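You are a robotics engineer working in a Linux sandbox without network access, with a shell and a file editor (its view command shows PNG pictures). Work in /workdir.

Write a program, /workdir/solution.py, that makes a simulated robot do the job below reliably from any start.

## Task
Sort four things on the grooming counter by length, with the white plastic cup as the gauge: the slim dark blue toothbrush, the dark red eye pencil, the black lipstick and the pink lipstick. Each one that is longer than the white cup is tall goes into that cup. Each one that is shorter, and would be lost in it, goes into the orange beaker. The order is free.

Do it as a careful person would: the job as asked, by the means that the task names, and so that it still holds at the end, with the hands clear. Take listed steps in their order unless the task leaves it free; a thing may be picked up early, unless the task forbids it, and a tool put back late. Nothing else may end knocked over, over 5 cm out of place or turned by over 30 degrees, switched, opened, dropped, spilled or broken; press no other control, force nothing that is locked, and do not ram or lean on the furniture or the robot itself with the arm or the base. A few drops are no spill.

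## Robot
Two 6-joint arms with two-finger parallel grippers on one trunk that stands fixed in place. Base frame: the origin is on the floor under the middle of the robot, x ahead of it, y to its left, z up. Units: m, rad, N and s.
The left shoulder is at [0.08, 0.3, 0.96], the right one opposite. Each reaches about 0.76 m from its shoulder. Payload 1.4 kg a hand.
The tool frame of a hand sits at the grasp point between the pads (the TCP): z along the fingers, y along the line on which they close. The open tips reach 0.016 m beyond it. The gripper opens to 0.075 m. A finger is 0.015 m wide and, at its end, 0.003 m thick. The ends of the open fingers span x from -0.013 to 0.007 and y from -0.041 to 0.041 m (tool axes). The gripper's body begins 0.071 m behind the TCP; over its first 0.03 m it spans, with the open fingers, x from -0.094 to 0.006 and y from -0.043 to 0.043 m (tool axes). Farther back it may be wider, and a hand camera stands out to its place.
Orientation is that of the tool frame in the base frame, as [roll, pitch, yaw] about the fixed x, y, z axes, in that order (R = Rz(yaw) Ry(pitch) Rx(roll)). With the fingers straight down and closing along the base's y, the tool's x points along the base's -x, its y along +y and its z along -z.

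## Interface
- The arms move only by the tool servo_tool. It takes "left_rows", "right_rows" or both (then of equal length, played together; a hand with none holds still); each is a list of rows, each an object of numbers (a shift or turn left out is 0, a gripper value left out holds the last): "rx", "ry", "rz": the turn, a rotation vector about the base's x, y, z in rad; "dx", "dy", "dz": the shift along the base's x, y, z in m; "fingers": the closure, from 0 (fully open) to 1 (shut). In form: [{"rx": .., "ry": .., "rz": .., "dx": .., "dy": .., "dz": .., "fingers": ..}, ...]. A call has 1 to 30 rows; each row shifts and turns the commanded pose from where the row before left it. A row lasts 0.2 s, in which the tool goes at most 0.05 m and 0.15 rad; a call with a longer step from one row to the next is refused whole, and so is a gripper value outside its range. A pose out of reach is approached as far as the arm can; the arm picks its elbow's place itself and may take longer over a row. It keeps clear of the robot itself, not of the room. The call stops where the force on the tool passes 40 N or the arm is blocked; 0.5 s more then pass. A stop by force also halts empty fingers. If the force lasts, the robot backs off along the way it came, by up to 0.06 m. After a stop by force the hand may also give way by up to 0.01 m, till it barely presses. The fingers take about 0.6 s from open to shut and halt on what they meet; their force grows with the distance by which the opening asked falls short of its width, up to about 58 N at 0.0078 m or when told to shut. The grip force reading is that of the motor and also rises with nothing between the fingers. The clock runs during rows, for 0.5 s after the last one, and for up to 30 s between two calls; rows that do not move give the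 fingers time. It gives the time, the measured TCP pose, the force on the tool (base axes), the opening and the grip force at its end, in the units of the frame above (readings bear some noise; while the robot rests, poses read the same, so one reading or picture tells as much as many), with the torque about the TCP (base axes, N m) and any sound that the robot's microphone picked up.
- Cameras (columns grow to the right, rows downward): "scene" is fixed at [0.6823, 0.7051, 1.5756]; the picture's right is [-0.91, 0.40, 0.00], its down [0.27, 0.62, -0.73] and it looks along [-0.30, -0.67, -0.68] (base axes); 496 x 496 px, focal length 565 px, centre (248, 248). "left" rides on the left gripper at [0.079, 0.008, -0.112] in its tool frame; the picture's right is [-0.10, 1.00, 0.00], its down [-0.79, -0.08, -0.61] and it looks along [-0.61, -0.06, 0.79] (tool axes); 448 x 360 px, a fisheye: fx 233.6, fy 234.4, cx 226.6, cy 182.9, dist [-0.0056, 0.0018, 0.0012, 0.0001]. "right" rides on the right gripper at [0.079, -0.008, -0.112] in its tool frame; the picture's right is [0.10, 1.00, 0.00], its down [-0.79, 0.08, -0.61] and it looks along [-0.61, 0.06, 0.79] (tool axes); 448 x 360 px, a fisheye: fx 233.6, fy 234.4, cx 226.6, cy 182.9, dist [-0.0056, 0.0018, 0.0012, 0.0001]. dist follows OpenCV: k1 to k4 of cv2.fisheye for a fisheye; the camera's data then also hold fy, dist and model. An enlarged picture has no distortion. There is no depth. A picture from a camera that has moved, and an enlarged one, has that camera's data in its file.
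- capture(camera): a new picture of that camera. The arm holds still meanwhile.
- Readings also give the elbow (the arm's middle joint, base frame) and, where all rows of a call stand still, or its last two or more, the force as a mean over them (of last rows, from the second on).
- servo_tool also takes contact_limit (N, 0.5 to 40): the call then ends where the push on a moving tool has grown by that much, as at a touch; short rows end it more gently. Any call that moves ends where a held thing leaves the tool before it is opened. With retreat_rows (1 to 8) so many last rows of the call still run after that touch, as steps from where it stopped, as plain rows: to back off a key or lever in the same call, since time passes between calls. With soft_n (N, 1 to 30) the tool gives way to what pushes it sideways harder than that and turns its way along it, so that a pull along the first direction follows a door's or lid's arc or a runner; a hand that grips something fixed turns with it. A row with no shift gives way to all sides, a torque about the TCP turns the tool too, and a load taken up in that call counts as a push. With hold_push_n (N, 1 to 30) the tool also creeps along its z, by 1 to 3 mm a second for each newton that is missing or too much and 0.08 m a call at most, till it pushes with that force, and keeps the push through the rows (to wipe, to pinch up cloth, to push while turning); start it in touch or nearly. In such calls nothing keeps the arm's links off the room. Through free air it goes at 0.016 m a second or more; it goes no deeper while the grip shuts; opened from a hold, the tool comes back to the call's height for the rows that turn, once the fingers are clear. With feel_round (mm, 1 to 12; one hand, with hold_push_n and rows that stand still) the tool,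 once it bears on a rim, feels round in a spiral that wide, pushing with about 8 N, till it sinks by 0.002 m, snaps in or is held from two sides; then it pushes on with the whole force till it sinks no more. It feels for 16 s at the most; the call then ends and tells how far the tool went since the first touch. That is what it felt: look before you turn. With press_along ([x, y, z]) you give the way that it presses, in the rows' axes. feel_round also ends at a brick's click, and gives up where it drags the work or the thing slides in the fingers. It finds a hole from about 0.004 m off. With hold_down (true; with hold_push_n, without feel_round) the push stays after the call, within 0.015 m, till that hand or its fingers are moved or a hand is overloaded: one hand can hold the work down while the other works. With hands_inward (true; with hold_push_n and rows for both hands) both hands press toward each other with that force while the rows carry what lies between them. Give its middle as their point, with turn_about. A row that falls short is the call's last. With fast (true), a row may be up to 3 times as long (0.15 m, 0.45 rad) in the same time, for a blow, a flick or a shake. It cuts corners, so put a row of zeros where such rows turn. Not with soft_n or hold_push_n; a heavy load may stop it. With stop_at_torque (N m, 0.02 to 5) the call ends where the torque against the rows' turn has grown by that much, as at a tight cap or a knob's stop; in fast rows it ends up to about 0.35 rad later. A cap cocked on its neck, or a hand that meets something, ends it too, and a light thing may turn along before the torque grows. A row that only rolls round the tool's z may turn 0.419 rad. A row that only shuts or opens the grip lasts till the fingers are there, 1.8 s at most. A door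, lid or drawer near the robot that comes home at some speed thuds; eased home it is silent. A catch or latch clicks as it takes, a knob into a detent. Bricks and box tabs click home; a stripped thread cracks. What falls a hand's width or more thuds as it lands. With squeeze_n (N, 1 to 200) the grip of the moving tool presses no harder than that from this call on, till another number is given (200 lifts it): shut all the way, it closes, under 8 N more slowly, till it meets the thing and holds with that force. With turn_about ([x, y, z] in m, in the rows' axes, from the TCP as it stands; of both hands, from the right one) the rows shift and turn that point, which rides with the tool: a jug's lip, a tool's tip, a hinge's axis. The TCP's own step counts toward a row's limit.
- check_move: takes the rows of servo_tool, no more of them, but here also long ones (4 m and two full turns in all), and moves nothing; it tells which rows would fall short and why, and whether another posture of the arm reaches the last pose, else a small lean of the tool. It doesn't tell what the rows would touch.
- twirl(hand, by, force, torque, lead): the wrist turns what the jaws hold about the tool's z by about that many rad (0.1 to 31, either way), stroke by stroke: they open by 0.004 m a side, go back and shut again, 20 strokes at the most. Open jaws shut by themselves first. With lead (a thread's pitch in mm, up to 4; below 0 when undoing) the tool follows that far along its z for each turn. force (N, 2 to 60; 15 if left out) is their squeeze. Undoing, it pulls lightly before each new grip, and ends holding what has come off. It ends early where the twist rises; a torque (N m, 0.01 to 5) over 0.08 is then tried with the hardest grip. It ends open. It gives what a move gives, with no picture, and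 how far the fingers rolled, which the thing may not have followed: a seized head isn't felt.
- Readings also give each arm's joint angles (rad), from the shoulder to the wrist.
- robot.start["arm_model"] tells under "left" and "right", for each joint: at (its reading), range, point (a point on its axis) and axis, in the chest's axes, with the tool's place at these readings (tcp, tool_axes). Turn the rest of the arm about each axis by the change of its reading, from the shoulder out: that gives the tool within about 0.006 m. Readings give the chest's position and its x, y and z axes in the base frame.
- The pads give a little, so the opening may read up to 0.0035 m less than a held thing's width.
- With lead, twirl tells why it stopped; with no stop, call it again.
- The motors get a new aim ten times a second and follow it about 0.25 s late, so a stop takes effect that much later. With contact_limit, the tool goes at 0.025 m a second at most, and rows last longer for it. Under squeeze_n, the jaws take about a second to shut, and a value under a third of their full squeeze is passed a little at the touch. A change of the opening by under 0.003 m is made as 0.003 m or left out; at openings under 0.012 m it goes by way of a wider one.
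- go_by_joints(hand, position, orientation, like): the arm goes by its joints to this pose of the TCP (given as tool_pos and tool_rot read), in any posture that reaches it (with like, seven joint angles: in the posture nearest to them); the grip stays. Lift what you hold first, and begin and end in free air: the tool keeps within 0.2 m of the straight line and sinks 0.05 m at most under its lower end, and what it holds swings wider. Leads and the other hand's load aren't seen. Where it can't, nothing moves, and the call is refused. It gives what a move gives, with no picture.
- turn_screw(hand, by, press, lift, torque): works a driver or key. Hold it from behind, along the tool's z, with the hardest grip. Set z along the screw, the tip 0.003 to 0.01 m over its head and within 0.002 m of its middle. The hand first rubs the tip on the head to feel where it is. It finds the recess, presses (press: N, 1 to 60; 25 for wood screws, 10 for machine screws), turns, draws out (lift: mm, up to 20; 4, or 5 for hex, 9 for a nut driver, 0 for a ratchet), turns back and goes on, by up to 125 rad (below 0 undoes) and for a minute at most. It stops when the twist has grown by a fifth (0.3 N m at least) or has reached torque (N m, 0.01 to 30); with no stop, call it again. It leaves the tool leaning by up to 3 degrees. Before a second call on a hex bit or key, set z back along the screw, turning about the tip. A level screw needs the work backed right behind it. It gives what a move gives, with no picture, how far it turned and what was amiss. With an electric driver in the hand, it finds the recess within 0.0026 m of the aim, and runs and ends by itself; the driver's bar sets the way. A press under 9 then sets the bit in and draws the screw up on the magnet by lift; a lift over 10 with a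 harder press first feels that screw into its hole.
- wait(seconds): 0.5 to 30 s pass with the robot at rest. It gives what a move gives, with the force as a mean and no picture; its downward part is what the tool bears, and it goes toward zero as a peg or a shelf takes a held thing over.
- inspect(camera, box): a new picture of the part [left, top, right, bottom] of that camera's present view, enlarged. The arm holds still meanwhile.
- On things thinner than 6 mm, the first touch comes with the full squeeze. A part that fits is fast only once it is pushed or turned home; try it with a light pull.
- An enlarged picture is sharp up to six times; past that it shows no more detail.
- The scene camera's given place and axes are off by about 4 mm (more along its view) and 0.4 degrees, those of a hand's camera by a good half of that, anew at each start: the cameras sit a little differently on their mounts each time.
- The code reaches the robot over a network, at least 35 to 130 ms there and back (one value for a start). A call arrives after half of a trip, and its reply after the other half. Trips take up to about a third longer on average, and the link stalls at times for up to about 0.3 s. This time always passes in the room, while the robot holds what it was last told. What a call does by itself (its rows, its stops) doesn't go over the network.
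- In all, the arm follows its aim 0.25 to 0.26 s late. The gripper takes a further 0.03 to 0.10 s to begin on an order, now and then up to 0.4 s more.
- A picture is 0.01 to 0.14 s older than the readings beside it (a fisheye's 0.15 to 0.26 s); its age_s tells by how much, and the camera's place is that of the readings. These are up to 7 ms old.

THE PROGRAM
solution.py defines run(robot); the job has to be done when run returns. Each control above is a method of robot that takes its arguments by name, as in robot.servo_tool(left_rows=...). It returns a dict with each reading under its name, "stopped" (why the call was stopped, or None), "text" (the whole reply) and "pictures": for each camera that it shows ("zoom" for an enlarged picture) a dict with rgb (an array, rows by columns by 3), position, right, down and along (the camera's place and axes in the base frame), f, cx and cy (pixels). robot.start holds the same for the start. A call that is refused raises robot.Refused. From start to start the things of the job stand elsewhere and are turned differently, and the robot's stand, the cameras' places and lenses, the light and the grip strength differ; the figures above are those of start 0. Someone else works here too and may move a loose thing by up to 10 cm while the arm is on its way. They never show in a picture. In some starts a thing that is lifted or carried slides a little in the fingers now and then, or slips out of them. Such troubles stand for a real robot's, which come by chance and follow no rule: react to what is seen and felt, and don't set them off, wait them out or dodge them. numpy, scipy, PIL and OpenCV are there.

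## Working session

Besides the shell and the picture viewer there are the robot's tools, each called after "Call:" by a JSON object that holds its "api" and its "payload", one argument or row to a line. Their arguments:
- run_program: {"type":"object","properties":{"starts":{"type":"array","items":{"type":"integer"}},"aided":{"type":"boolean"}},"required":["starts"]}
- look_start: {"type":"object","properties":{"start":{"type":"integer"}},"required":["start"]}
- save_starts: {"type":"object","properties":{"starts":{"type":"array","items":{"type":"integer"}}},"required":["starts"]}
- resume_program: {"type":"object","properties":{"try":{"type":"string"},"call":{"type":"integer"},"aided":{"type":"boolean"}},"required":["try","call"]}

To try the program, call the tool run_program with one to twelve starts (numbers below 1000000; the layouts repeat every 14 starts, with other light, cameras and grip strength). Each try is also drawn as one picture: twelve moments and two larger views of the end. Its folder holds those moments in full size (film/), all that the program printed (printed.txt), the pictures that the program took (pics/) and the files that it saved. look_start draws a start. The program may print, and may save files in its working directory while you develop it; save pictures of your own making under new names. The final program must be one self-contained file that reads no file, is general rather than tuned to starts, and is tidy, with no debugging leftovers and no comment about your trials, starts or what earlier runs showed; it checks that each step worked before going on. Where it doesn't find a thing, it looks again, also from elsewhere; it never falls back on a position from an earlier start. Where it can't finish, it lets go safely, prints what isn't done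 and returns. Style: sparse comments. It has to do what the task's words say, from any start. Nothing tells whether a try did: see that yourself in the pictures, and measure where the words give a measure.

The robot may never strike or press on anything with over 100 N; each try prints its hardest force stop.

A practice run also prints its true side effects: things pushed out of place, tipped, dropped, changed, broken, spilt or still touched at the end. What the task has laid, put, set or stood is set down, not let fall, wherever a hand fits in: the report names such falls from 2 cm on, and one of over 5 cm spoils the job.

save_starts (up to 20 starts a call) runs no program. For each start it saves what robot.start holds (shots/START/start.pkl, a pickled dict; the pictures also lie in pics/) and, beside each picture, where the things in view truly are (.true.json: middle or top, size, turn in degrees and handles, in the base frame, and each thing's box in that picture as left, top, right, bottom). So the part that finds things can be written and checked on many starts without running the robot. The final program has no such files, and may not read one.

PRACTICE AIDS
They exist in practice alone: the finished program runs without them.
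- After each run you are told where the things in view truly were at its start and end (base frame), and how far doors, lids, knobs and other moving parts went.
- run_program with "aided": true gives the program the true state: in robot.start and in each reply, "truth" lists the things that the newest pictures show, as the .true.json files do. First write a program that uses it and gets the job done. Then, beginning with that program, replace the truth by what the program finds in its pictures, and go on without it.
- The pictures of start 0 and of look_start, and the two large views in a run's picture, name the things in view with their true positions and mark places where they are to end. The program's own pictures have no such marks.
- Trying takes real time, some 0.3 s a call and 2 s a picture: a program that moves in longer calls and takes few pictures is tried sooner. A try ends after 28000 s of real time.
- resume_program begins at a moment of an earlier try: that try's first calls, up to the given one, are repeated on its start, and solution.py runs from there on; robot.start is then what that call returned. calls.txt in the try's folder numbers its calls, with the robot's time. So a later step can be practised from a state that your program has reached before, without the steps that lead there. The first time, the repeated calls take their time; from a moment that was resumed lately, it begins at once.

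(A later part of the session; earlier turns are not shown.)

Call:
{"api": "run_program", "payload": {
  "starts": [1,2,3,4,5,6,7,8,9,10,11,12]
}}

```text
start 1: the program ran to its end; ended at 1460 s after 628 calls; force stops 0; side effects: tooth cup was pushed out of place; tooth cup was dropped, not set down; picture: runs/007_start1/film.png
truly, at the start (base frame, m): eye pencil middle [0.466, -0.078, 0.854], turned 90.0 degrees; rinsing cup middle [0.616, 0.127, 0.898], turned 102.0 degrees; lipstick middle [0.556, -0.14, 0.882], turned 90.0 degrees; measuring beaker middle [0.581, -0.034, 0.89], turned -43.0 degrees; lipstick middle [0.486, 0.05, 0.882], turned 90.0 degrees; spare toothbrush middle [0.535, 0.275, 0.858], turned 106.0 degrees; lipstick cap middle [0.556, -0.14, 0.901], turned 90.0 degrees; lipstick cap middle [0.486, 0.05, 0.901], turned 90.0 degrees; rechargeable battery middle [0.706, 0.19, 0.875], turned 90.0 degrees; rechargeable battery middle [0.696, 0.14, 0.875], turned 90.0 degrees; brush soap bottle middle [0.78, 0.3, 0.906], turned -90.0 degrees; electric toothbrush power button middle [0.763, 0.41, 0.94], slid to -0.0 (shut 0.0, open 0.002); brush soap bottle pump middle [0.774, 0.3, 0.99], slid to -0.0 (shut 0.0, open 0.014); mouth guard middle [0.746, -0.11, 0.86], turned 90.0 degrees; electric toothbrush middle [0.78, 0.41, 0.95], turned -90.0 degrees; toothbrush head middle [0.772, 0.41, 1.047], turned to -0.0 degrees (shut 0.0, open 360.0)
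truly, at the end (base frame, m): eye pencil middle [0.466, -0.078, 0.854], turned 90.0 degrees; rinsing cup middle [0.398, 0.265, 0.048], turned 39.0 degrees; lipstick middle [0.57, -0.042, 0.886], turned 95.0 degrees; measuring beaker middle [0.581, -0.034, 0.89], turned -43.0 degrees; spare toothbrush middle [0.601, 0.431, 0.858], turned 165.0 degrees; lipstick cap middle [0.57, -0.042, 0.905], turned 95.0 degrees; lipstick cap middle [0.597, -0.027, 0.905], turned 86.0 degrees; rechargeable battery middle [0.706, 0.19, 0.875], turned 90.0 degrees; rechargeable battery middle [0.696, 0.14, 0.875], turned 90.0 degrees; brush soap bottle pump middle [0.774, 0.3, 0.99], slid to -0.0 (shut 0.0, open 0.014)
truly, parts that move: electric toothbrush power button slides from 0 (shut) to 2 (open) mm: -0 at the start, -0 to -0 on the way, -0 at the end; brush soap bottle pump slides from 0 (shut) to 14 (open) mm: -0 at the start, -0 to -0 on the way, -0 at the end; toothbrush head turns from 0 (shut) to 360 (open) degrees: -0 at the start, -0 to -0 on the way, -0 at the end; nail drawer slides from 0 (shut) to 400 (open) mm: 0 at the start, 0 to 0 on the way, 0 at the end; dental drawer slides from 0 (shut) to 400 (open) mm: 0 at the start, 0 to 0 on the way, 0 at the end; spares drawer slides from 0 (shut) to 400 (open) mm: 0 at the start, 0 to 0 on the way, 0 at the end; make-up drawer slides from 0 (shut) to 400 (open) mm: 0 at the start, 0 to 0 on the way, 0 at the end; water flosser power button slides from 0 (shut) to 3 (open) mm: -0 at the start, -0 to -0 on the way, -0 at the end
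Not done: the black lipstick is not in the orange beaker.
Not done: the eye pencil is not in the white cup.
Not done: the toothbrush is not in the white cup.
calls 628 clock 1459.9 cpu 531

start 2: the program ran to its end; ended at 391 s after 203 calls; force stops 0; side effects: none; picture: runs/007_start2/film.png
truly, at the start (base frame, m): eye pencil middle [0.522, -0.169, 0.854], turned -141.0 degrees; rinsing cup middle [0.686, 0.114, 0.898], turned -79.0 degrees; lipstick middle [0.628, -0.19, 0.882], turned 90.0 degrees; measuring beaker middle [0.629, -0.057, 0.89], turned 94.0 degrees; lipstick middle [0.558, 0.0, 0.882], turned 90.0 degrees; spare toothbrush middle [0.512, 0.206, 0.858], turned 57.0 degrees; lipstick cap middle [0.628, -0.19, 0.901], turned 90.0 degrees; gel brush middle [0.735, -0.361, 0.856], turned -92.0 degrees; lipstick cap middle [0.558, 0.0, 0.901], turned 90.0 degrees; electric toothbrush power button middle [0.763, 0.36, 0.94], slid to -0.0 (shut 0.0, open 0.002); brush soap bottle middle [0.78, 0.25, 0.906], turned -90.0 degrees; electric toothbrush middle [0.78, 0.36, 0.95], turned -90.0 degrees; brush soap bottle pump middle [0.774, 0.25, 0.99], slid to -0.0 (shut 0.0, open 0.014); make-up drawer middle [0.681, 0.517, 0.707], slid to 0.0 (shut 0.0, open 0.4); bath thermometer middle [0.801, -0.379, 0.856], turned -88.0 degrees; toothbrush head middle [0.772, 0.36, 1.047], turned to -0.0 degrees (shut 0.0, open 360.0)
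truly, at the end (base frame, m): eye pencil middle [0.689, 0.106, 0.907], turned -80.0 degrees; rinsing cup middle [0.686, 0.114, 0.898], turned -79.0 degrees; lipstick middle [0.664, -0.126, 0.886], turned 68.0 degrees; measuring beaker middle [0.681, -0.126, 0.89], turned 101.0 degrees; lipstick middle [0.697, -0.119, 0.886], turned 79.0 degrees; spare toothbrush middle [0.708, 0.092, 0.937], turned 107.0 degrees; lipstick cap middle [0.664, -0.126, 0.905], turned 68.0 degrees; lipstick cap middle [0.697, -0.119, 0.905], turned 79.0 degrees; brush soap bottle pump middle [0.774, 0.25, 0.99], slid to -0.0 (shut 0.0, open 0.014); toothbrush head middle [0.772, 0.36, 1.047], turned to -0.0 degrees (shut 0.0, open 360.0)
truly, parts that move: electric toothbrush power button slides from 0 (shut) to 2 (open) mm: -0 at the start, -0 to -0 on the way, -0 at the end; brush soap bottle pump slides from 0 (shut) to 14 (open) mm: -0 at the start, -0 to -0 on the way, -0 at the end; make-up drawer slides from 0 (shut) to 400 (open) mm: 0 at the start, 0 to 0 on the way, 0 at the end; toothbrush head turns from 0 (shut) to 360 (open) degrees: -0 at the start, -0 to -0 on the way, -0 at the end; dental drawer slides from 0 (shut) to 400 (open) mm: 0 at the start, 0 to 0 on the way, 0 at the end; bath thermometer power button slides from 0 (shut) to 2 (open) mm: -0 at the start, -0 to -0 on the way, -0 at the end
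calls 203 clock 390.2 cpu 66

start 3: the program ran to its end; ended at 278 s after 142 calls; force stops 0; side effects: none; picture: runs/007_start3/film.png
truly, at the start (base frame, m): eye pencil middle [0.527, -0.064, 0.854], turned 74.0 degrees; rinsing cup middle [0.673, 0.173, 0.898], turned -7.0 degrees; lipstick middle [0.647, -0.14, 0.882], turned 90.0 degrees; measuring beaker middle [0.697, -0.023, 0.89], turned 110.0 degrees; lipstick middle [0.577, 0.05, 0.882], turned 90.0 degrees; spare toothbrush middle [0.544, 0.32, 0.858], turned -141.0 degrees; lipstick cap middle [0.647, -0.14, 0.901], turned 90.0 degrees; lipstick cap middle [0.577, 0.05, 0.901], turned 90.0 degrees; gel brush middle [0.735, -0.311, 0.856], turned -92.0 degrees; brush soap bottle middle [0.78, 0.3, 0.906], turned -90.0 degrees; electric toothbrush power button middle [0.763, 0.41, 0.94], slid to -0.0 (shut 0.0, open 0.002); brush soap bottle pump middle [0.774, 0.3, 0.99], slid to -0.0 (shut 0.0, open 0.014); electric toothbrush middle [0.78, 0.41, 0.95], turned -90.0 degrees; bath thermometer middle [0.801, -0.329, 0.856], turned -88.0 degrees; rechargeable battery middle [0.797, 0.19, 0.875], turned 90.0 degrees; rechargeable battery middle [0.787, 0.14, 0.875], turned 90.0 degrees
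truly, at the end (base frame, m): eye pencil middle [0.681, 0.175, 0.907], turned -5.0 degrees; rinsing cup middle [0.673, 0.173, 0.898], turned -7.0 degrees; measuring beaker middle [0.694, -0.022, 0.89], turned 114.0 degrees; spare toothbrush middle [0.695, 0.161, 0.936], turned -130.0 degrees; brush soap bottle pump middle [0.774, 0.3, 0.99], slid to -0.0 (shut 0.0, open 0.014)
truly, parts that move: electric toothbrush power button slides from 0 (shut) to 2 (open) mm: -0 at the start, -0 to -0 on the way, -0 at the end; brush soap bottle pump slides from 0 (shut) to 14 (open) mm: -0 at the start, -0 to -0 on the way, -0 at the end; toothbrush head turns from 0 (shut) to 360 (open) degrees: -0 at the start, -0 to -0 on the way, -0 at the end; nail drawer slides from 0 (shut) to 400 (open) mm: 0 at the start, 0 to 0 on the way, 0 at the end; dental drawer slides from 0 (shut) to 400 (open) mm: 0 at the start, 0 to 0 on the way, 0 at the end; UV sanitiser start button slides from 0 (shut) to 3 (open) mm: -0 at the start, -0 to -0 on the way, -0 at the end; ultrasonic cleaner lid turns from 0 (shut) to 105 (open) degrees: -0 at the start, -0 to -0 on the way, -0 at the end; bath thermometer power button slides from 0 (shut) to 2 (open) mm: -0 at the start, -0 to -0 on the way, -0 at the end
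calls 142 clock 276.8 cpu 55

start 4: the program ran to its end; ended at 375 s after 189 calls; force stops 0; side effects: none; picture: runs/007_start4/film.png
truly, at the start (base frame, m): eye pencil middle [0.522, -0.165, 0.854], turned -175.0 degrees; rinsing cup middle [0.688, 0.055, 0.898], turned -91.0 degrees; lipstick middle [0.658, -0.24, 0.882], turned 90.0 degrees; measuring beaker middle [0.691, -0.113, 0.89], turned 157.0 degrees; lipstick middle [0.588, -0.05, 0.882], turned 90.0 degrees; spare toothbrush middle [0.517, 0.172, 0.858], turned 96.0 degrees; lipstick cap middle [0.658, -0.24, 0.901], turned 90.0 degrees; lipstick cap middle [0.588, -0.05, 0.901], turned 90.0 degrees; gel brush middle [0.735, -0.411, 0.856], turned -92.0 degrees; electric toothbrush power button middle [0.763, 0.31, 0.94], slid to -0.0 (shut 0.0, open 0.002); make-up drawer middle [0.681, 0.467, 0.707], slid to 0.0 (shut 0.0, open 0.4); electric toothbrush middle [0.78, 0.31, 0.95], turned -90.0 degrees; dental drawer middle [0.681, -0.108, 0.707], slid to 0.0 (shut 0.0, open 0.4); brush soap bottle middle [0.78, 0.2, 0.906], turned -90.0 degrees; brush soap bottle pump middle [0.774, 0.2, 0.99], slid to -0.0 (shut 0.0, open 0.014); toothbrush head middle [0.772, 0.31, 1.047], turned to -0.0 degrees (shut 0.0, open 360.0)
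truly, at the end (base frame, m): eye pencil middle [0.699, 0.054, 0.907], turned 35.0 degrees; rinsing cup middle [0.688, 0.055, 0.898], turned -91.0 degrees; measuring beaker middle [0.691, -0.113, 0.89], turned 157.0 degrees; spare toothbrush middle [0.665, 0.072, 0.932], turned -135.0 degrees; lipstick cap middle [0.679, -0.127, 0.905], turned 90.0 degrees; lipstick cap middle [0.705, -0.11, 0.905], turned 77.0 degrees; brush soap bottle pump middle [0.774, 0.2, 0.99], slid to -0.0 (shut 0.0, open 0.014)
truly, parts that move: electric toothbrush power button slides from 0 (shut) to 2 (open) mm: -0 at the start, -0 to -0 on the way, -0 at the end; make-up drawer slides from 0 (shut) to 400 (open) mm: 0 at the start, 0 to 0 on the way, 0 at the end; dental drawer slides from 0 (shut) to 400 (open) mm: 0 at the start, 0 to 0 on the way, 0 at the end; brush soap bottle pump slides from 0 (shut) to 14 (open) mm: -0 at the start, -0 to -0 on the way, -0 at the end; toothbrush head turns from 0 (shut) to 360 (open) degrees: -0 at the start, -0 to -0 on the way, -0 at the end; UV sanitiser start button slides from 0 (shut) to 3 (open) mm: -0 at the start, -0 to -0 on the way, -0 at the end; bath thermometer power button slides from 0 (shut) to 2 (open) mm: -0 at the start, -0 to -0 on the way, -0 at the end; spares drawer slides from 0 (shut) to 400 (open) mm: 0 at the start, 0 to 0 on the way, 0 at the end
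calls 189 clock 374.5 cpu 66

start 5: the program ran to its end; ended at 1695 s after 769 calls; force stops 1, the hardest at 40 N; side effects: tooth cup tipped; tooth cup was pushed out of place; picture: runs/007_start5/film.png
truly, at the start (base frame, m): eye pencil middle [0.529, -0.184, 0.854], turned 73.0 degrees; rinsing cup middle [0.683, 0.078, 0.898], turned -1.0 degrees; lipstick middle [0.61, -0.204, 0.882], turned 90.0 degrees; measuring beaker middle [0.614, -0.027, 0.89], turned -3.0 degrees; lipstick middle [0.54, -0.014, 0.882], turned 90.0 degrees; spare toothbrush middle [0.551, 0.253, 0.858], turned 63.0 degrees; lipstick cap middle [0.61, -0.204, 0.901], turned 90.0 degrees; lipstick cap middle [0.54, -0.014, 0.901], turned 90.0 degrees; gel brush middle [0.735, -0.411, 0.856], turned -92.0 degrees; electric toothbrush power button middle [0.763, 0.31, 0.94], slid to -0.0 (shut 0.0, open 0.002); make-up drawer middle [0.681, 0.467, 0.707], slid to 0.0 (shut 0.0, open 0.4); dental drawer middle [0.681, -0.108, 0.707], slid to 0.0 (shut 0.0, open 0.4); electric toothbrush middle [0.78, 0.31, 0.95], turned -90.0 degrees; brush soap bottle middle [0.78, 0.2, 0.906], turned -90.0 degrees; brush soap bottle pump middle [0.774, 0.2, 0.99], slid to -0.0 (shut 0.0, open 0.014); rechargeable battery middle [0.76, 0.126, 0.875], turned 90.0 degrees
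truly, at the end (base frame, m): eye pencil middle [0.518, -0.014, 0.854], turned 85.0 degrees; rinsing cup middle [0.292, -0.093, 0.039], turned 0.0 degrees; measuring beaker middle [0.614, -0.027, 0.89], turned -3.0 degrees; spare toothbrush middle [0.536, 0.238, 0.858], turned 148.0 degrees; lipstick cap middle [0.606, -0.046, 0.905], turned 149.0 degrees; lipstick cap middle [0.629, -0.022, 0.905], turned 93.0 degrees; toothbrush head middle [0.772, 0.31, 1.047], turned to -0.0 degrees (shut 0.0, open 360.0); brush soap bottle pump middle [0.774, 0.2, 0.99], slid to -0.0 (shut 0.0, open 0.014)
truly, parts that move: electric toothbrush power button slides from 0 (shut) to 2 (open) mm: -0 at the start, -0 to -0 on the way, -0 at the end; make-up drawer slides from 0 (shut) to 400 (open) mm: 0 at the start, 0 to 0 on the way, 0 at the end; dental drawer slides from 0 (shut) to 400 (open) mm: 0 at the start, 0 to 0 on the way, 0 at the end; brush soap bottle pump slides from 0 (shut) to 14 (open) mm: -0 at the start, -0 to -0 on the way, -0 at the end; toothbrush head turns from 0 (shut) to 360 (open) degrees: -0 at the start, -0 to -0 on the way, -0 at the end; UV sanitiser start button slides from 0 (shut) to 3 (open) mm: -0 at the start, -0 to -0 on the way, -0 at the end; bath thermometer power button slides from 0 (shut) to 2 (open) mm: -0 at the start, -0 to -0 on the way, -0 at the end; water flosser power button slides from 0 (shut) to 3 (open) mm: -0 at the start, -0 to -0 on the way, -0 at the end
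Not done: the eye pencil is not in the white cup.
Not done: the toothbrush is not in the white cup.
calls 769 clock 1694.8 cpu 582

start 6: the program ran to its end; ended at 317 s after 165 calls; force stops 0; side effects: none; picture: runs/007_start6/film.png
truly, at the start (base frame, m): eye pencil middle [0.503, -0.1, 0.854], turned 85.0 degrees; rinsing cup middle [0.634, 0.131, 0.898], turned 173.0 degrees; lipstick middle [0.61, -0.152, 0.882], turned 90.0 degrees; measuring beaker middle [0.637, -0.047, 0.89], turned -76.0 degrees; lipstick middle [0.54, 0.038, 0.882], turned 90.0 degrees; spare toothbrush middle [0.518, 0.33, 0.858], turned 106.0 degrees; lipstick cap middle [0.61, -0.152, 0.901], turned 90.0 degrees; lipstick cap middle [0.54, 0.038, 0.901], turned 90.0 degrees; gel brush middle [0.735, -0.361, 0.856], turned -92.0 degrees; electric toothbrush power button middle [0.763, 0.36, 0.94], slid to -0.0 (shut 0.0, open 0.002); rechargeable battery middle [0.76, 0.178, 0.875], turned 90.0 degrees; brush soap bottle middle [0.78, 0.25, 0.906], turned -90.0 degrees; electric toothbrush middle [0.78, 0.36, 0.95], turned -90.0 degrees; rechargeable battery middle [0.75, 0.128, 0.875], turned 90.0 degrees; brush soap bottle pump middle [0.774, 0.25, 0.99], slid to -0.0 (shut 0.0, open 0.014); make-up drawer middle [0.681, 0.517, 0.707], slid to 0.0 (shut 0.0, open 0.4)
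truly, at the end (base frame, m): eye pencil middle [0.634, 0.145, 0.909], turned 62.0 degrees; rinsing cup middle [0.634, 0.131, 0.898], turned 173.0 degrees; lipstick middle [0.625, -0.055, 0.886], turned 97.0 degrees; measuring beaker middle [0.636, -0.048, 0.89], turned -76.0 degrees; spare toothbrush middle [0.606, 0.125, 0.933], turned -83.0 degrees; lipstick cap middle [0.625, -0.055, 0.905], turned 97.0 degrees; lipstick cap middle [0.649, -0.042, 0.905], turned 78.0 degrees; brush soap bottle pump middle [0.774, 0.25, 0.99], slid to -0.0 (shut 0.0, open 0.014); toothbrush head middle [0.772, 0.36, 1.047], turned to -0.0 degrees (shut 0.0, open 360.0)
truly, parts that move: electric toothbrush power button slides from 0 (shut) to 2 (open) mm: -0 at the start, -0 to -0 on the way, -0 at the end; brush soap bottle pump slides from 0 (shut) to 14 (open) mm: -0 at the start, -0 to -0 on the way, -0 at the end; make-up drawer slides from 0 (shut) to 400 (open) mm: 0 at the start, 0 to 0 on the way, 0 at the end; toothbrush head turns from 0 (shut) to 360 (open) degrees: -0 at the start, -0 to -0 on the way, -0 at the end; dental drawer slides from 0 (shut) to 400 (open) mm: 0 at the start, 0 to 0 on the way, 0 at the end; UV sanitiser start button slides from 0 (shut) to 3 (open) mm: -0 at the start, -0 to -0 on the way, -0 at the end; spares drawer slides from 0 (shut) to 400 (open) mm: 0 at the start, 0 to 0 on the way, 0 at the end; water flosser power button slides from 0 (shut) to 3 (open) mm: -0 at the start, -0 to -0 on the way, -0 at the end
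calls 165 clock 316.7 cpu 59

start 7: the program ran to its end; ended at 249 s after 124 calls; force stops 0; side effects: eye pencil on the floor; picture: runs/007_start7/film.png
truly, at the start (base frame, m): eye pencil middle [0.467, -0.078, 0.854], turned 90.0 degrees; rinsing cup middle [0.619, 0.141, 0.898], turned -87.0 degrees; lipstick middle [0.557, -0.14, 0.882], turned 90.0 degrees; measuring beaker middle [0.569, -0.053, 0.89], turned -143.0 degrees; lipstick middle [0.487, 0.05, 0.882], turned 90.0 degrees; spare toothbrush middle [0.479, 0.334, 0.858], turned 8.0 degrees; lipstick cap middle [0.557, -0.14, 0.901], turned 90.0 degrees; lipstick cap middle [0.487, 0.05, 0.901], turned 90.0 degrees; rechargeable battery middle [0.707, 0.19, 0.875], turned 90.0 degrees; rechargeable battery middle [0.697, 0.14, 0.875], turned 90.0 degrees; brush soap bottle middle [0.78, 0.3, 0.906], turned -90.0 degrees; brush soap bottle pump middle [0.774, 0.3, 0.99], slid to -0.0 (shut 0.0, open 0.014); mouth guard middle [0.747, -0.11, 0.86], turned 90.0 degrees; electric toothbrush middle [0.78, 0.41, 0.95], turned -90.0 degrees; make-up drawer middle [0.681, 0.567, 0.707], slid to 0.0 (shut 0.0, open 0.4); jewellery tray middle [0.747, -0.05, 0.858], turned -90.0 degrees
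truly, at the end (base frame, m): eye pencil middle [0.474, -0.189, 0.004], turned 37.0 degrees; rinsing cup middle [0.619, 0.141, 0.898], turned -87.0 degrees; measuring beaker middle [0.569, -0.053, 0.89], turned -143.0 degrees; spare toothbrush middle [0.644, 0.144, 0.934], turned -164.0 degrees; lipstick cap middle [0.56, -0.059, 0.905], turned 89.0 degrees; lipstick cap middle [0.589, -0.043, 0.905], turned 47.0 degrees; rechargeable battery middle [0.707, 0.19, 0.875], turned 90.0 degrees; rechargeable battery middle [0.697, 0.14, 0.875], turned 90.0 degrees; brush soap bottle pump middle [0.774, 0.3, 0.99], slid to -0.0 (shut 0.0, open 0.014)
truly, parts that move: brush soap bottle pump slides from 0 (shut) to 14 (open) mm: -0 at the start, -0 to -0 on the way, -0 at the end; make-up drawer slides from 0 (shut) to 400 (open) mm: 0 at the start, 0 to 0 on the way, 0 at the end; nail drawer slides from 0 (shut) to 400 (open) mm: 0 at the start, 0 to 0 on the way, 0 at the end; dental drawer slides from 0 (shut) to 400 (open) mm: 0 at the start, 0 to 0 on the way, -0 at the end; bath thermometer power button slides from 0 (shut) to 2 (open) mm: -0 at the start, -0 to -0 on the way, -0 at the end; spares drawer slides from 0 (shut) to 400 (open) mm: 0 at the start, 0 to 0 on the way, 0 at the end; electric toothbrush power button slides from 0 (shut) to 2 (open) mm: -0 at the start, -0 to -0 on the way, -0 at the end; toothbrush head turns from 0 (shut) to 360 (open) degrees: -0 at the start, -0 to -0 on the way, -0 at the end
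Not done: the eye pencil is not in the white cup.
calls 124 clock 248.7 cpu 57

start 8: the program ran to its end; ended at 433 s after 219 calls; force stops 0; side effects: none; picture: runs/007_start8/film.png
truly, at the start (base frame, m): eye pencil middle [0.511, -0.082, 0.854], turned 18.0 degrees; rinsing cup middle [0.604, 0.197, 0.898], turned -106.0 degrees; lipstick middle [0.564, -0.14, 0.882], turned 90.0 degrees; measuring beaker middle [0.618, 0.028, 0.89], turned 14.0 degrees; lipstick middle [0.494, 0.05, 0.882], turned 90.0 degrees; spare toothbrush middle [0.51, 0.336, 0.858], turned 122.0 degrees; lipstick cap middle [0.564, -0.14, 0.901], turned 90.0 degrees; lipstick cap middle [0.494, 0.05, 0.901], turned 90.0 degrees; rechargeable battery middle [0.714, 0.19, 0.875], turned 90.0 degrees; gel brush middle [0.735, -0.311, 0.856], turned -92.0 degrees; rechargeable battery middle [0.704, 0.14, 0.875], turned 90.0 degrees; brush soap bottle middle [0.78, 0.3, 0.906], turned -90.0 degrees; electric toothbrush power button middle [0.763, 0.41, 0.94], slid to -0.0 (shut 0.0, open 0.002); brush soap bottle pump middle [0.774, 0.3, 0.99], slid to -0.0 (shut 0.0, open 0.014); electric toothbrush middle [0.78, 0.41, 0.95], turned -90.0 degrees; mouth guard middle [0.754, -0.11, 0.86], turned 90.0 degrees
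truly, at the end (base frame, m): eye pencil middle [0.617, 0.196, 0.907], turned 29.0 degrees; rinsing cup middle [0.607, 0.196, 0.898], turned -105.0 degrees; measuring beaker middle [0.617, 0.028, 0.89], turned 13.0 degrees; spare toothbrush middle [0.624, 0.217, 0.936], turned -110.0 degrees; lipstick cap middle [0.604, 0.009, 0.905], turned 54.0 degrees; lipstick cap middle [0.63, 0.037, 0.905], turned 91.0 degrees; rechargeable battery middle [0.714, 0.19, 0.875], turned 90.0 degrees; rechargeable battery middle [0.704, 0.14, 0.875], turned 90.0 degrees; brush soap bottle pump middle [0.774, 0.3, 0.99], slid to -0.0 (shut 0.0, open 0.014)
truly, parts that move: electric toothbrush power button slides from 0 (shut) to 2 (open) mm: -0 at the start, -0 to -0 on the way, -0 at the end; brush soap bottle pump slides from 0 (shut) to 14 (open) mm: -0 at the start, -0 to -0 on the way, -0 at the end; nail drawer slides from 0 (shut) to 400 (open) mm: 0 at the start, 0 to 0 on the way, 0 at the end; dental drawer slides from 0 (shut) to 400 (open) mm: 0 at the start, 0 to 0 on the way, 0 at the end; ultrasonic cleaner start button slides from 0 (shut) to 3 (open) mm: -0 at the start, -0 to -0 on the way, -0 at the end; toothbrush head turns from 0 (shut) to 360 (open) degrees: -0 at the start, -0 to -0 on the way, -0 at the end; make-up drawer slides from 0 (shut) to 400 (open) mm: 0 at the start, 0 to 0 on the way, 0 at the end; water flosser power button slides from 0 (shut) to 3 (open) mm: -0 at the start, -0 to -0 on the way, -0 at the end
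calls 219 clock 432.0 cpu 83

start 9: the program ran to its end; ended at 273 s after 135 calls; force stops 0; side effects: none; picture: runs/007_start9/film.png
truly, at the start (base frame, m): eye pencil middle [0.468, -0.178, 0.854], turned 90.0 degrees; rinsing cup middle [0.621, 0.074, 0.898], turned -81.0 degrees; lipstick middle [0.558, -0.24, 0.882], turned 90.0 degrees; measuring beaker middle [0.565, -0.155, 0.89], turned 112.0 degrees; lipstick middle [0.488, -0.05, 0.882], turned 90.0 degrees; spare toothbrush middle [0.508, 0.174, 0.858], turned 127.0 degrees; lipstick cap middle [0.558, -0.24, 0.901], turned 90.0 degrees; lipstick cap middle [0.488, -0.05, 0.901], turned 90.0 degrees; mouth guard middle [0.748, -0.21, 0.86], turned 90.0 degrees; electric toothbrush power button middle [0.763, 0.31, 0.94], slid to -0.0 (shut 0.0, open 0.002); rechargeable battery middle [0.708, 0.09, 0.875], turned 90.0 degrees; make-up drawer middle [0.681, 0.467, 0.707], slid to 0.0 (shut 0.0, open 0.4); jewellery tray middle [0.748, -0.15, 0.858], turned -90.0 degrees; electric toothbrush middle [0.78, 0.31, 0.95], turned -90.0 degrees; dental drawer middle [0.681, -0.108, 0.707], slid to 0.0 (shut 0.0, open 0.4); brush soap bottle middle [0.78, 0.2, 0.906], turned -90.0 degrees
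truly, at the end (base frame, m): eye pencil middle [0.635, 0.084, 0.909], turned -23.0 degrees; rinsing cup middle [0.621, 0.074, 0.898], turned -81.0 degrees; lipstick middle [0.554, -0.169, 0.886], turned 113.0 degrees; measuring beaker middle [0.565, -0.155, 0.89], turned 112.0 degrees; spare toothbrush middle [0.609, 0.052, 0.934], turned -145.0 degrees; lipstick cap middle [0.554, -0.169, 0.905], turned 113.0 degrees; lipstick cap middle [0.582, -0.151, 0.905], turned 72.0 degrees; brush soap bottle pump middle [0.774, 0.2, 0.99], slid to -0.0 (shut 0.0, open 0.014)
truly, parts that move: electric toothbrush power button slides from 0 (shut) to 2 (open) mm: -0 at the start, -0 to -0 on the way, -0 at the end; make-up drawer slides from 0 (shut) to 400 (open) mm: 0 at the start, 0 to 0 on the way, 0 at the end; dental drawer slides from 0 (shut) to 400 (open) mm: 0 at the start, 0 to 0 on the way, 0 at the end; toothbrush head turns from 0 (shut) to 360 (open) degrees: -0 at the start, -0 to -0 on the way, -0 at the end; brush soap bottle pump slides from 0 (shut) to 14 (open) mm: -0 at the start, -0 to -0 on the way, -0 at the end; bath thermometer power button slides from 0 (shut) to 2 (open) mm: -0 at the start, -0 to -0 on the way, -0 at the end; spares drawer slides from 0 (shut) to 400 (open) mm: 0 at the start, 0 to 0 on the way, 0 at the end
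Not done: the black lipstick is not in the orange beaker.
calls 135 clock 272.3 cpu 52

start 10: the program ran to its end; ended at 349 s after 179 calls; force stops 0; side effects: none; picture: runs/007_start10/film.png
truly, at the start (base frame, m): eye pencil middle [0.5, -0.11, 0.854], turned 150.0 degrees; rinsing cup middle [0.667, 0.131, 0.898], turned 48.0 degrees; lipstick middle [0.61, -0.155, 0.882], turned 90.0 degrees; measuring beaker middle [0.63, -0.043, 0.89], turned -27.0 degrees; lipstick middle [0.54, 0.035, 0.882], turned 90.0 degrees; spare toothbrush middle [0.516, 0.269, 0.858], turned 100.0 degrees; lipstick cap middle [0.61, -0.155, 0.901], turned 90.0 degrees; lipstick cap middle [0.54, 0.035, 0.901], turned 90.0 degrees; gel brush middle [0.735, -0.361, 0.856], turned -92.0 degrees; electric toothbrush power button middle [0.763, 0.36, 0.94], slid to -0.0 (shut 0.0, open 0.002); rechargeable battery middle [0.76, 0.175, 0.875], turned 90.0 degrees; brush soap bottle middle [0.78, 0.25, 0.906], turned -90.0 degrees; electric toothbrush middle [0.78, 0.36, 0.95], turned -90.0 degrees; brush soap bottle pump middle [0.774, 0.25, 0.99], slid to -0.0 (shut 0.0, open 0.014); rechargeable battery middle [0.75, 0.125, 0.875], turned 90.0 degrees; make-up drawer middle [0.681, 0.517, 0.707], slid to 0.0 (shut 0.0, open 0.4)
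truly, at the end (base frame, m): eye pencil middle [0.66, 0.129, 0.907], turned -152.0 degrees; rinsing cup middle [0.668, 0.131, 0.898], turned 48.0 degrees; lipstick middle [0.629, -0.047, 0.886], turned 106.0 degrees; measuring beaker middle [0.63, -0.043, 0.89], turned -27.0 degrees; spare toothbrush middle [0.694, 0.142, 0.933], turned 156.0 degrees; lipstick cap middle [0.629, -0.047, 0.905], turned 106.0 degrees; lipstick cap middle [0.648, -0.036, 0.905], turned 84.0 degrees; brush soap bottle pump middle [0.774, 0.25, 0.99], slid to -0.0 (shut 0.0, open 0.014)
truly, parts that move: electric toothbrush power button slides from 0 (shut) to 2 (open) mm: -0 at the start, -0 to -0 on the way, -0 at the end; brush soap bottle pump slides from 0 (shut) to 14 (open) mm: -0 at the start, -0 to -0 on the way, -0 at the end; make-up drawer slides from 0 (shut) to 400 (open) mm: 0 at the start, 0 to 0 on the way, 0 at the end; toothbrush head turns from 0 (shut) to 360 (open) degrees: -0 at the start, -0 to -0 on the way, -0 at the end; dental drawer slides from 0 (shut) to 400 (open) mm: 0 at the start, 0 to 0 on the way, 0 at the end; water flosser power button slides from 0 (shut) to 3 (open) mm: -0 at the start, -0 to -0 on the way, -0 at the end
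calls 179 clock 348.3 cpu 61

start 11: the program ran to its end; ended at 332 s after 162 calls; force stops 0; side effects: none; picture: runs/007_start11/film.png
truly, at the start (base frame, m): eye pencil middle [0.528, -0.149, 0.854], turned 141.0 degrees; rinsing cup middle [0.6, 0.039, 0.898], turned 92.0 degrees; lipstick middle [0.564, -0.24, 0.882], turned 90.0 degrees; measuring beaker middle [0.639, -0.156, 0.89], turned 88.0 degrees; lipstick middle [0.494, -0.05, 0.882], turned 90.0 degrees; spare toothbrush middle [0.516, 0.282, 0.858], turned 79.0 degrees; lipstick cap middle [0.564, -0.24, 0.901], turned 90.0 degrees; lipstick cap middle [0.494, -0.05, 0.901], turned 90.0 degrees; gel brush middle [0.735, -0.411, 0.856], turned -92.0 degrees; electric toothbrush power button middle [0.763, 0.31, 0.94], slid to -0.0 (shut 0.0, open 0.002); mouth guard middle [0.754, -0.21, 0.86], turned 90.0 degrees; make-up drawer middle [0.681, 0.467, 0.707], slid to 0.0 (shut 0.0, open 0.4); rechargeable battery middle [0.714, 0.09, 0.875], turned 90.0 degrees; electric toothbrush middle [0.78, 0.31, 0.95], turned -90.0 degrees; dental drawer middle [0.681, -0.108, 0.707], slid to 0.0 (shut 0.0, open 0.4); jewellery tray middle [0.754, -0.15, 0.858], turned -90.0 degrees
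truly, at the end (base frame, m): eye pencil middle [0.586, 0.047, 0.908], turned 96.0 degrees; rinsing cup middle [0.6, 0.039, 0.898], turned 92.0 degrees; lipstick middle [0.629, -0.165, 0.886], turned 135.0 degrees; measuring beaker middle [0.635, -0.158, 0.89], turned 89.0 degrees; spare toothbrush middle [0.576, 0.039, 0.935], turned 123.0 degrees; lipstick cap middle [0.629, -0.165, 0.905], turned 135.0 degrees; lipstick cap middle [0.652, -0.152, 0.905], turned 85.0 degrees; brush soap bottle pump middle [0.774, 0.2, 0.99], slid to -0.0 (shut 0.0, open 0.014)
truly, parts that move: electric toothbrush power button slides from 0 (shut) to 2 (open) mm: -0 at the start, -0 to -0 on the way, -0 at the end; make-up drawer slides from 0 (shut) to 400 (open) mm: 0 at the start, 0 to 0 on the way, 0 at the end; dental drawer slides from 0 (shut) to 400 (open) mm: 0 at the start, 0 to 0 on the way, 0 at the end; toothbrush head turns from 0 (shut) to 360 (open) degrees: -0 at the start, -0 to -0 on the way, -0 at the end; brush soap bottle pump slides from 0 (shut) to 14 (open) mm: -0 at the start, -0 to -0 on the way, -0 at the end; bath thermometer power button slides from 0 (shut) to 2 (open) mm: -0 at the start, -0 to -0 on the way, -0 at the end; facial steamer switch turns from 0 (shut) to 24 (open) degrees: -0 at the start, -0 to -0 on the way, -0 at the end; cream drawer slides from 0 (shut) to 400 (open) mm: 0 at the start, 0 to 0 on the way, 0 at the end
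Not done: the black lipstick is not in the orange beaker.
calls 162 clock 331.6 cpu 75

start 12: the program ran to its end; ended at 549 s after 264 calls; force stops 0; side effects: none; picture: runs/007_start12/film.png
truly, at the start (base frame, m): eye pencil middle [0.471, -0.128, 0.854], turned 90.0 degrees; rinsing cup middle [0.606, 0.128, 0.898], turned 72.0 degrees; measuring beaker middle [0.547, -0.089, 0.89], turned -94.0 degrees; lipstick middle [0.491, 0.0, 0.882], turned 90.0 degrees; spare toothbrush middle [0.514, 0.237, 0.858], turned 66.0 degrees; lipstick cap middle [0.561, -0.19, 0.901], turned 90.0 degrees; lipstick cap middle [0.491, 0.0, 0.901], turned 90.0 degrees; gel brush middle [0.735, -0.361, 0.856], turned -92.0 degrees; rechargeable battery middle [0.711, 0.14, 0.875], turned 90.0 degrees; rechargeable battery middle [0.701, 0.09, 0.875], turned 90.0 degrees; mouth guard middle [0.751, -0.16, 0.86], turned 90.0 degrees; brush soap bottle middle [0.78, 0.25, 0.906], turned -90.0 degrees; electric toothbrush middle [0.78, 0.36, 0.95], turned -90.0 degrees; brush soap bottle pump middle [0.774, 0.25, 0.99], slid to -0.0 (shut 0.0, open 0.014); make-up drawer middle [0.681, 0.517, 0.707], slid to 0.0 (shut 0.0, open 0.4); jewellery tray middle [0.751, -0.1, 0.858], turned -90.0 degrees
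truly, at the end (base frame, m): eye pencil middle [0.625, 0.134, 0.912], turned 24.0 degrees; rinsing cup middle [0.606, 0.128, 0.898], turned 72.0 degrees; measuring beaker middle [0.547, -0.089, 0.89], turned -94.0 degrees; spare toothbrush middle [0.623, 0.111, 0.935], turned -152.0 degrees; lipstick cap middle [0.534, -0.097, 0.905], turned 116.0 degrees; lipstick cap middle [0.56, -0.081, 0.905], turned 72.0 degrees; rechargeable battery middle [0.711, 0.14, 0.875], turned 90.0 degrees; brush soap bottle pump middle [0.774, 0.25, 0.99], slid to -0.0 (shut 0.0, open 0.014); rechargeable battery middle [0.701, 0.09, 0.875], turned 90.0 degrees
truly, parts that move: brush soap bottle pump slides from 0 (shut) to 14 (open) mm: -0 at the start, -0 to -0 on the way, -0 at the end; make-up drawer slides from 0 (shut) to 400 (open) mm: 0 at the start, 0 to 0 on the way, 0 at the end; dental drawer slides from 0 (shut) to 400 (open) mm: 0 at the start, 0 to 0 on the way, 0 at the end; electric toothbrush power button slides from 0 (shut) to 2 (open) mm: -0 at the start, -0 to -0 on the way, -0 at the end; toothbrush head turns from 0 (shut) to 360 (open) degrees: -0 at the start, -0 to -0 on the way, -0 at the end; spares drawer slides from 0 (shut) to 400 (open) mm: 0 at the start, 0 to 0 on the way, 0 at the end; water flosser power button slides from 0 (shut) to 3 (open) mm: -0 at the start, -0 to -0 on the way, -0 at the end
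Not done: the black lipstick is not in the orange beaker.
calls 264 clock 548.3 cpu 97
```

```bash
cd /workdir; grep -v glide runs/007_start1/trace.txt | cut -c1-330 | head -48
```

```text
[7 12s] look1 6.1s whi@[608 126 899] el90 az68 x1.02 sc0.56; ora@[572 -36 890] el90 az6 x1.00 sc0.86; pin@[476  47 886] el90 az-38 x1.00 sc0.94; bla@[ 547 -143  886] el90 az111 x1.00 sc0.84; eye@[457 -75 854] el0 az90 x1.02 sc0.83; too@[523 272 855] el0 az-164 x1.01 sc0.64
[7 12s] edge [451.3  -4.7]
[7 12s] PLAN 3.4s pink lipstick right D c=0.6 a=38 spin=-8 s=62 drop=2 lean=-7
[11 27s] look2 1.0s 
[14 36s]   shut w=18.5 f=18.0 [474.4  46.9 911.5]
[19 41s] look3 1.0s pin<rig>@[458  37 973] el89 az-22 x0.99 sc0.88 inhand a=38 s=61 y=0.2 w=18.5
[19 41s] PICK True
[19 41s]   insertion c=0.7 drop=2 lean=-7 foot=[15.8  6.1]
[24 47s] look4 1.5s pin<rig>@[556 -42 987] el69 az-162 x1.00 sc0.91 inhand a=37 s=62 y=0.2 w=18.5
[24 47s]   insertion c=0.6 drop=2 lean=-7 foot=[15.3  7.5]
[30 63s] INSERT True
[36 69s] look5 3.3s pin<ora>@[578 -16 893] el62 az-45 x1.02 sc0.85
[36 69s] PLAN 3.0s black lipstick right D c=1.1 a=42 spin=4 s=63 drop=5 lean=6
[40 79s] look6 0.6s 
[44 89s]   shut w=18.5 f=19.7 [ 548.8 -143.2  914.9]
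[49 95s] look7 1.2s bla<rig>@[ 522 -151  970] el89 az-119 x1.00 sc0.85 inhand a=41 s=63 y=0.4 w=18.5
[49 95s] PICK True
[49 95s]   insertion c=0.6 drop=2 lean=6 foot=[ -6.5 -13.5]
[54 101s] look8 1.5s bla<rig>@[568 -55 989] el80 az-158 x1.00 sc0.85 inhand a=43 s=64 y=0.9 w=18.5
[54 101s]   insertion c=0.6 drop=2 lean=7 foot=[-12.1  -8.7]
[61 117s] INSERT True
[67 123s] look9 3.0s bla@[600 153 886] el90 az-150 x1.00 sc0.48
[67 123s] PLAN 0.2s black lipstick left D c=28.4 a=35 spin=37 s=62 drop=24 lean=11
[67 123s] PLAN 1.5s black lipstick left D c=18.0 a=35 spin=38 s=63 drop=14 lean=-10
[71 132s] look10 0.8s 
[76 144s]   shut w=0.0 f=0.1 [587.1 151.9 895.5]
[76 144s] PICK False
[84 164s] look11 7.0s whi?@[610 128 899] el90 az132 x1.04 sc0.04; bla@[693 654 860] el-0 az8 x1.01 sc0.43
[84 164s] PLAN 1.8s eye pencil right D c=3.2 a=97 spin=-6 s=101 drop=4 lean=13
[89 181s] look12 4.2s whi?@[609 128 899] el90 az130 x1.04 sc0.05; bla?@[693 654 860] el-0 az7 x1.01 sc0.00
[94 203s]   shut w=19.8 f=16.3 [459.8 -37.3 865.4]
[94 203s] PICK False
[102 216s] look13 7.5s whi?@[609 128 899] el90 az130 x1.03 sc0.06; bla?@[694 654 860] el-0 az7 x1.01 sc0.32; eye@[458 -74 854] el0 az90 x1.05 sc0.79
[102 216s] PLAN 1.2s eye pencil right D c=2.1 a=110 spin=-2 s=106 drop=4 lean=24
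[107 232s] look14 3.6s whi?@[609 128 899] el90 az132 x1.03 sc0.03; bla?@[694 654 860] el-0 az7 x1.01 sc0.00
[113 252s]   shut w=16.8 f=17.6 [459.9 -30.4 866.5]
[113 252s] PICK False
[121 264s] look15 7.1s whi?@[610 128 899] el90 az133 x1.03 sc0.06; bla?@[694 654 860] el-0 az7 x1.01 sc0.34; eye@[458 -73 854] el0 az90 x1.05 sc0.78; too@[536 276 855] el0 az-164 x1.01 sc0.71
[121 264s] PLAN 1.1s eye pencil right D c=2.9 a=101 spin=-4 s=103 drop=4 lean=14
[126 279s] look16 2.8s whi?@[610 128 899] el90 az135 x1.03 sc0.02; bla?@[694 654 860] el-0 az7 x1.01 sc0.00
[132 299s]   shut w=17.5 f=16.5 [459.4 -33.4 866.3]
[132 299s] PICK False
[140 311s] look17 5.6s whi?@[610 128 899] el90 az136 x1.03 sc0.06; bla?@[694 655 860] el-0 az7 x1.01 sc0.33; eye@[458 -73 854] el0 az90 x1.05 sc0.79
[140 311s] PLAN 3.2s toothbrush left Rs c=3.8 a=104 spin=2 s=57 to=[511.2  62.1] turn=-40
[144 325s] look18 3.8s whi?@[609 128 899] el90 az136 x1.03 sc0.03; bla@[710 588 860] el0 az-123 x1.02 sc0.69
[144 325s] PICK None
[144 325s] PLAN 4.0s toothbrush left Rs c=1.1 a=102 spin=-2 s=76 to=[520.4 281.1] turn=46
[148 335s] look19 3.9s whi?@[609 128 899] el90 az139 x1.03 sc0.06
```

```bash
cd /workdir && grep -v glide runs/007_start5/trace.txt | cut -c1-330 | head -52
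```

```text
[7 12s] look1 5.1s whi@[690  72 898] el90 az69 x1.01 sc0.56; ora@[619 -34 890] el90 az40 x1.01 sc0.88; pin@[545 -20 886] el90 az-111 x1.00 sc0.93; bla@[ 614 -210  886] el90 az179 x0.99 sc0.91; eye@[ 534 -184  854] el0 az73 x1.03 sc0.84; too@[554 248 855] el0 az153 x1.02 sc0.62
[7 12s] edge [466.8   5.3]
[7 12s] PLAN 3.4s pink lipstick right D c=1.5 a=49 spin=-18 s=59 drop=7 lean=-4
[11 26s] look2 0.9s 
[15 36s]   shut w=20.3 f=20.1 [542.2 -18.7 909.9]
[20 41s] look3 0.9s pin<rig>@[519 -25 968] el90 az9 x0.99 sc0.89 inhand a=49 s=59 y=-0.4 w=20.3
[20 41s] PICK True
[20 41s]   insertion c=1.3 drop=3 lean=-3 foot=[14.7  6. ]
[25 46s] look4 1.4s pin<rig>@[603 -25 990] el86 az-141 x0.99 sc0.91 inhand a=50 s=60 y=0.2 w=20.3
[25 46s]   insertion c=1.1 drop=2 lean=-2 foot=[15.5  4.2]
[33 65s] INSERT True
[39 71s] look5 2.9s pin<ora>@[632 -33 893] el77 az87 x1.00 sc0.74
[39 71s] PLAN 1.1s black lipstick right D c=3.1 a=53 spin=-34 s=63 drop=14 lean=6
[43 80s] look6 0.6s 
[48 92s]   shut w=18.7 f=18.6 [ 607.  -209.1  908.3]
[53 98s] look7 1.3s bla<rig>@[ 589 -199  969] el90 az-51 x0.99 sc0.81 inhand a=53 s=57 y=-0.5 w=18.7
[53 98s] PICK True
[53 98s]   insertion c=3.6 drop=14 lean=7 foot=[-10.1 -14.8]
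[58 107s] look8 1.3s bla<rig>@[616 -33 993] el82 az63 x1.00 sc0.89 inhand a=55 s=56 y=0.5 w=18.7
[58 107s]   insertion c=4.1 drop=16 lean=7 foot=[-11.1 -14. ]
[64 122s] INSERT True
[70 128s] look9 3.2s bla<ora>@[608 -36 890] el66 az-80 x1.00 sc0.71
[70 128s] PLAN 1.7s eye pencil right D c=4.1 a=103 spin=-10 s=109 drop=5 lean=14
[74 139s] look10 0.7s 
[80 154s]   shut w=0.0 f=27.3 [ 545.6 -138.3  869.3]
[80 154s] PICK False
[88 165s] look11 2.5s eye@[ 600 -195  854] el0 az68 x1.04 sc0.85
[88 165s] PLAN 8.4s eye pencil right R c=3.8 a=121 spin=-3 s=39 to=[521.8  31.6] turn=16
[92 182s] look12 0.7s 
[97 195s]   shut w=7.0 f=42.2 [ 588.1 -221.7  866.6]
[102 201s] look13 1.1s eye<rig>@[ 593 -212  941] el-7 az68 x1.04 sc0.81 inhand a=128 s=38 y=0.6 w=7.0
[102 201s] PICK True
[102 201s]   laying c=0.8 [518.9   1.5 868.7]
[106 208s] look14 1.1s eye<rig>@[518  17 887] el-12 az85 x1.05 sc0.82 inhand a=139 s=32 y=1.4 w=7.0
[106 208s]   laying c=1.0 [520.2  -4.7 875.9]
[110 220s] SET_DOWN True
[116 228s] look15 2.7s eye@[526  33 854] el0 az84 x1.05 sc0.86
[116 228s] PLAN 2.0s eye pencil left D c=2.7 a=64 spin=-4 s=98 drop=2 lean=3
[121 242s] look16 0.5s 
[127 255s]   shut w=7.0 f=40.0 [527.9  66.1 872.7]
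[132 260s] look17 1.1s eye<lef>@[520  45 926] el3 az83 x1.05 sc0.91 inhand a=61 s=106 y=1.0 w=7.0
[132 260s] PICK True
[132 260s]   insertion c=1.9 drop=2 lean=5 foot=[  2.8 -17.3]
[138 273s] look18 1.1s eye<lef>@[ 682   90 1049] el71 az112 x1.05 sc0.89 inhand a=64 s=106 y=-0.3 w=6.2
[138 273s]   insertion c=1.8 drop=2 lean=9 foot=[ -1.7 -17.7]
[145 291s] INSERT False
[145 291s]   laying c=0.8 [528.2  71.  871.8]
[150 303s] look19 3.8s whi?@[691  74 899] el90 az54 x1.02 sc0.09; eye<lef>@[533  83 908] el-28 az90 x1.05 sc0.68 inhand a=94 s=50 y=1.4 w=6.2
[150 303s]   laying c=9.1 [524.9  26.1 911.4]
[154 310s] look20 3.4s whi?@[692  74 899] el90 az56 x1.02 sc0.06; eye<lef>@[523   1 950] el-9 az86 x1.07 sc0.87 inhand a=77 s=101 y=1.9 w=6.2
[154 310s]   laying c=2.7 [525.4  65.7 878. ]
[158 316s] look21 3.1s whi?@[692  74 899] el90 az60 x1.02 sc0.06; eye<lef>@[524  71 902] el-37 az94 x1.08 sc0.69 inhand a=114 s=56 y=1.0 w=6.2
```

```bash
cd /workdir && grep -n "" runs/007_start5/trace.txt | sed -n '/\[132 260s\] PICK/,/look19/p' | cut -c1-250; sed -n 139,150p runs/007_start5/calls.txt | cut -c1-200; python3 -c "
import cv2,numpy as np
a=[cv2.imread('runs/007_start5/look%02d.jpg'%i) for i in (18,19)]
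w=max(x.shape[1] for x in a)
cv2.imwrite('/tmp/a.jpg',np.vstack([cv2.copyMakeBorder(x,0,0,0,w-x.shape[1],0) for x in a]))"
```

```text
84:[132 260s] PICK True
85:[132 260s]   insertion c=1.9 drop=2 lean=5 foot=[  2.8 -17.3]
86:[134 273s]   glide l [ 659  100 1068] err [-0.1 -0.5 16.4]  F [-6.8, 2.2, -2.8]
87:[138 273s] look18 1.1s eye<lef>@[ 682   90 1049] el71 az112 x1.05 sc0.89 inhand a=64 s=106 y=-0.3 w=6.2
88:[138 273s]   insertion c=1.8 drop=2 lean=9 foot=[ -1.7 -17.7]
89:[141 279s]   glide l [ 658  100 1068] err [ 0.4  0.5 -1.6]  F [-3.7, 1.6, -2.2]
90:[144 287s]   glide l [687  86 962] err [ 9.9 -2.2 27.4] STOPPED None F [-3.0, 2.2, 4.0]
91:[145 291s]   glide l [ 658  100 1068] err [-15.5   2.3 -60.7]  F [-3.5, 1.3, -3.8]
92:[145 291s] INSERT False
93:[145 291s]   laying c=0.8 [528.2  71.  871.8]
94:[147 303s]   glide l [528  80 921] err [ 4.1 -3.4 14.7]  F [6.5, -1.3, 1.0]
95:[150 303s] look19 3.8s whi?@[691  74 899] el90 az54 x1.02 sc0.09; eye<lef>@[533  83 908] el-28 az90 x1.05 sc0.68 inhand a=94 s=50 y=1.4 w=6.2
139 276.4 s servo_tool
140 277.6 s servo_tool
141 278.8 s servo_tool
142 283.4 s servo_tool
143 285.4 s servo_tool
144 287.4 s servo_tool
145 291.4 s servo_tool
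146 298.4 s servo_tool
147 303.1 s servo_tool
148 303.2 s capture
149 303.3 s inspect
150 303.5 s capture
```

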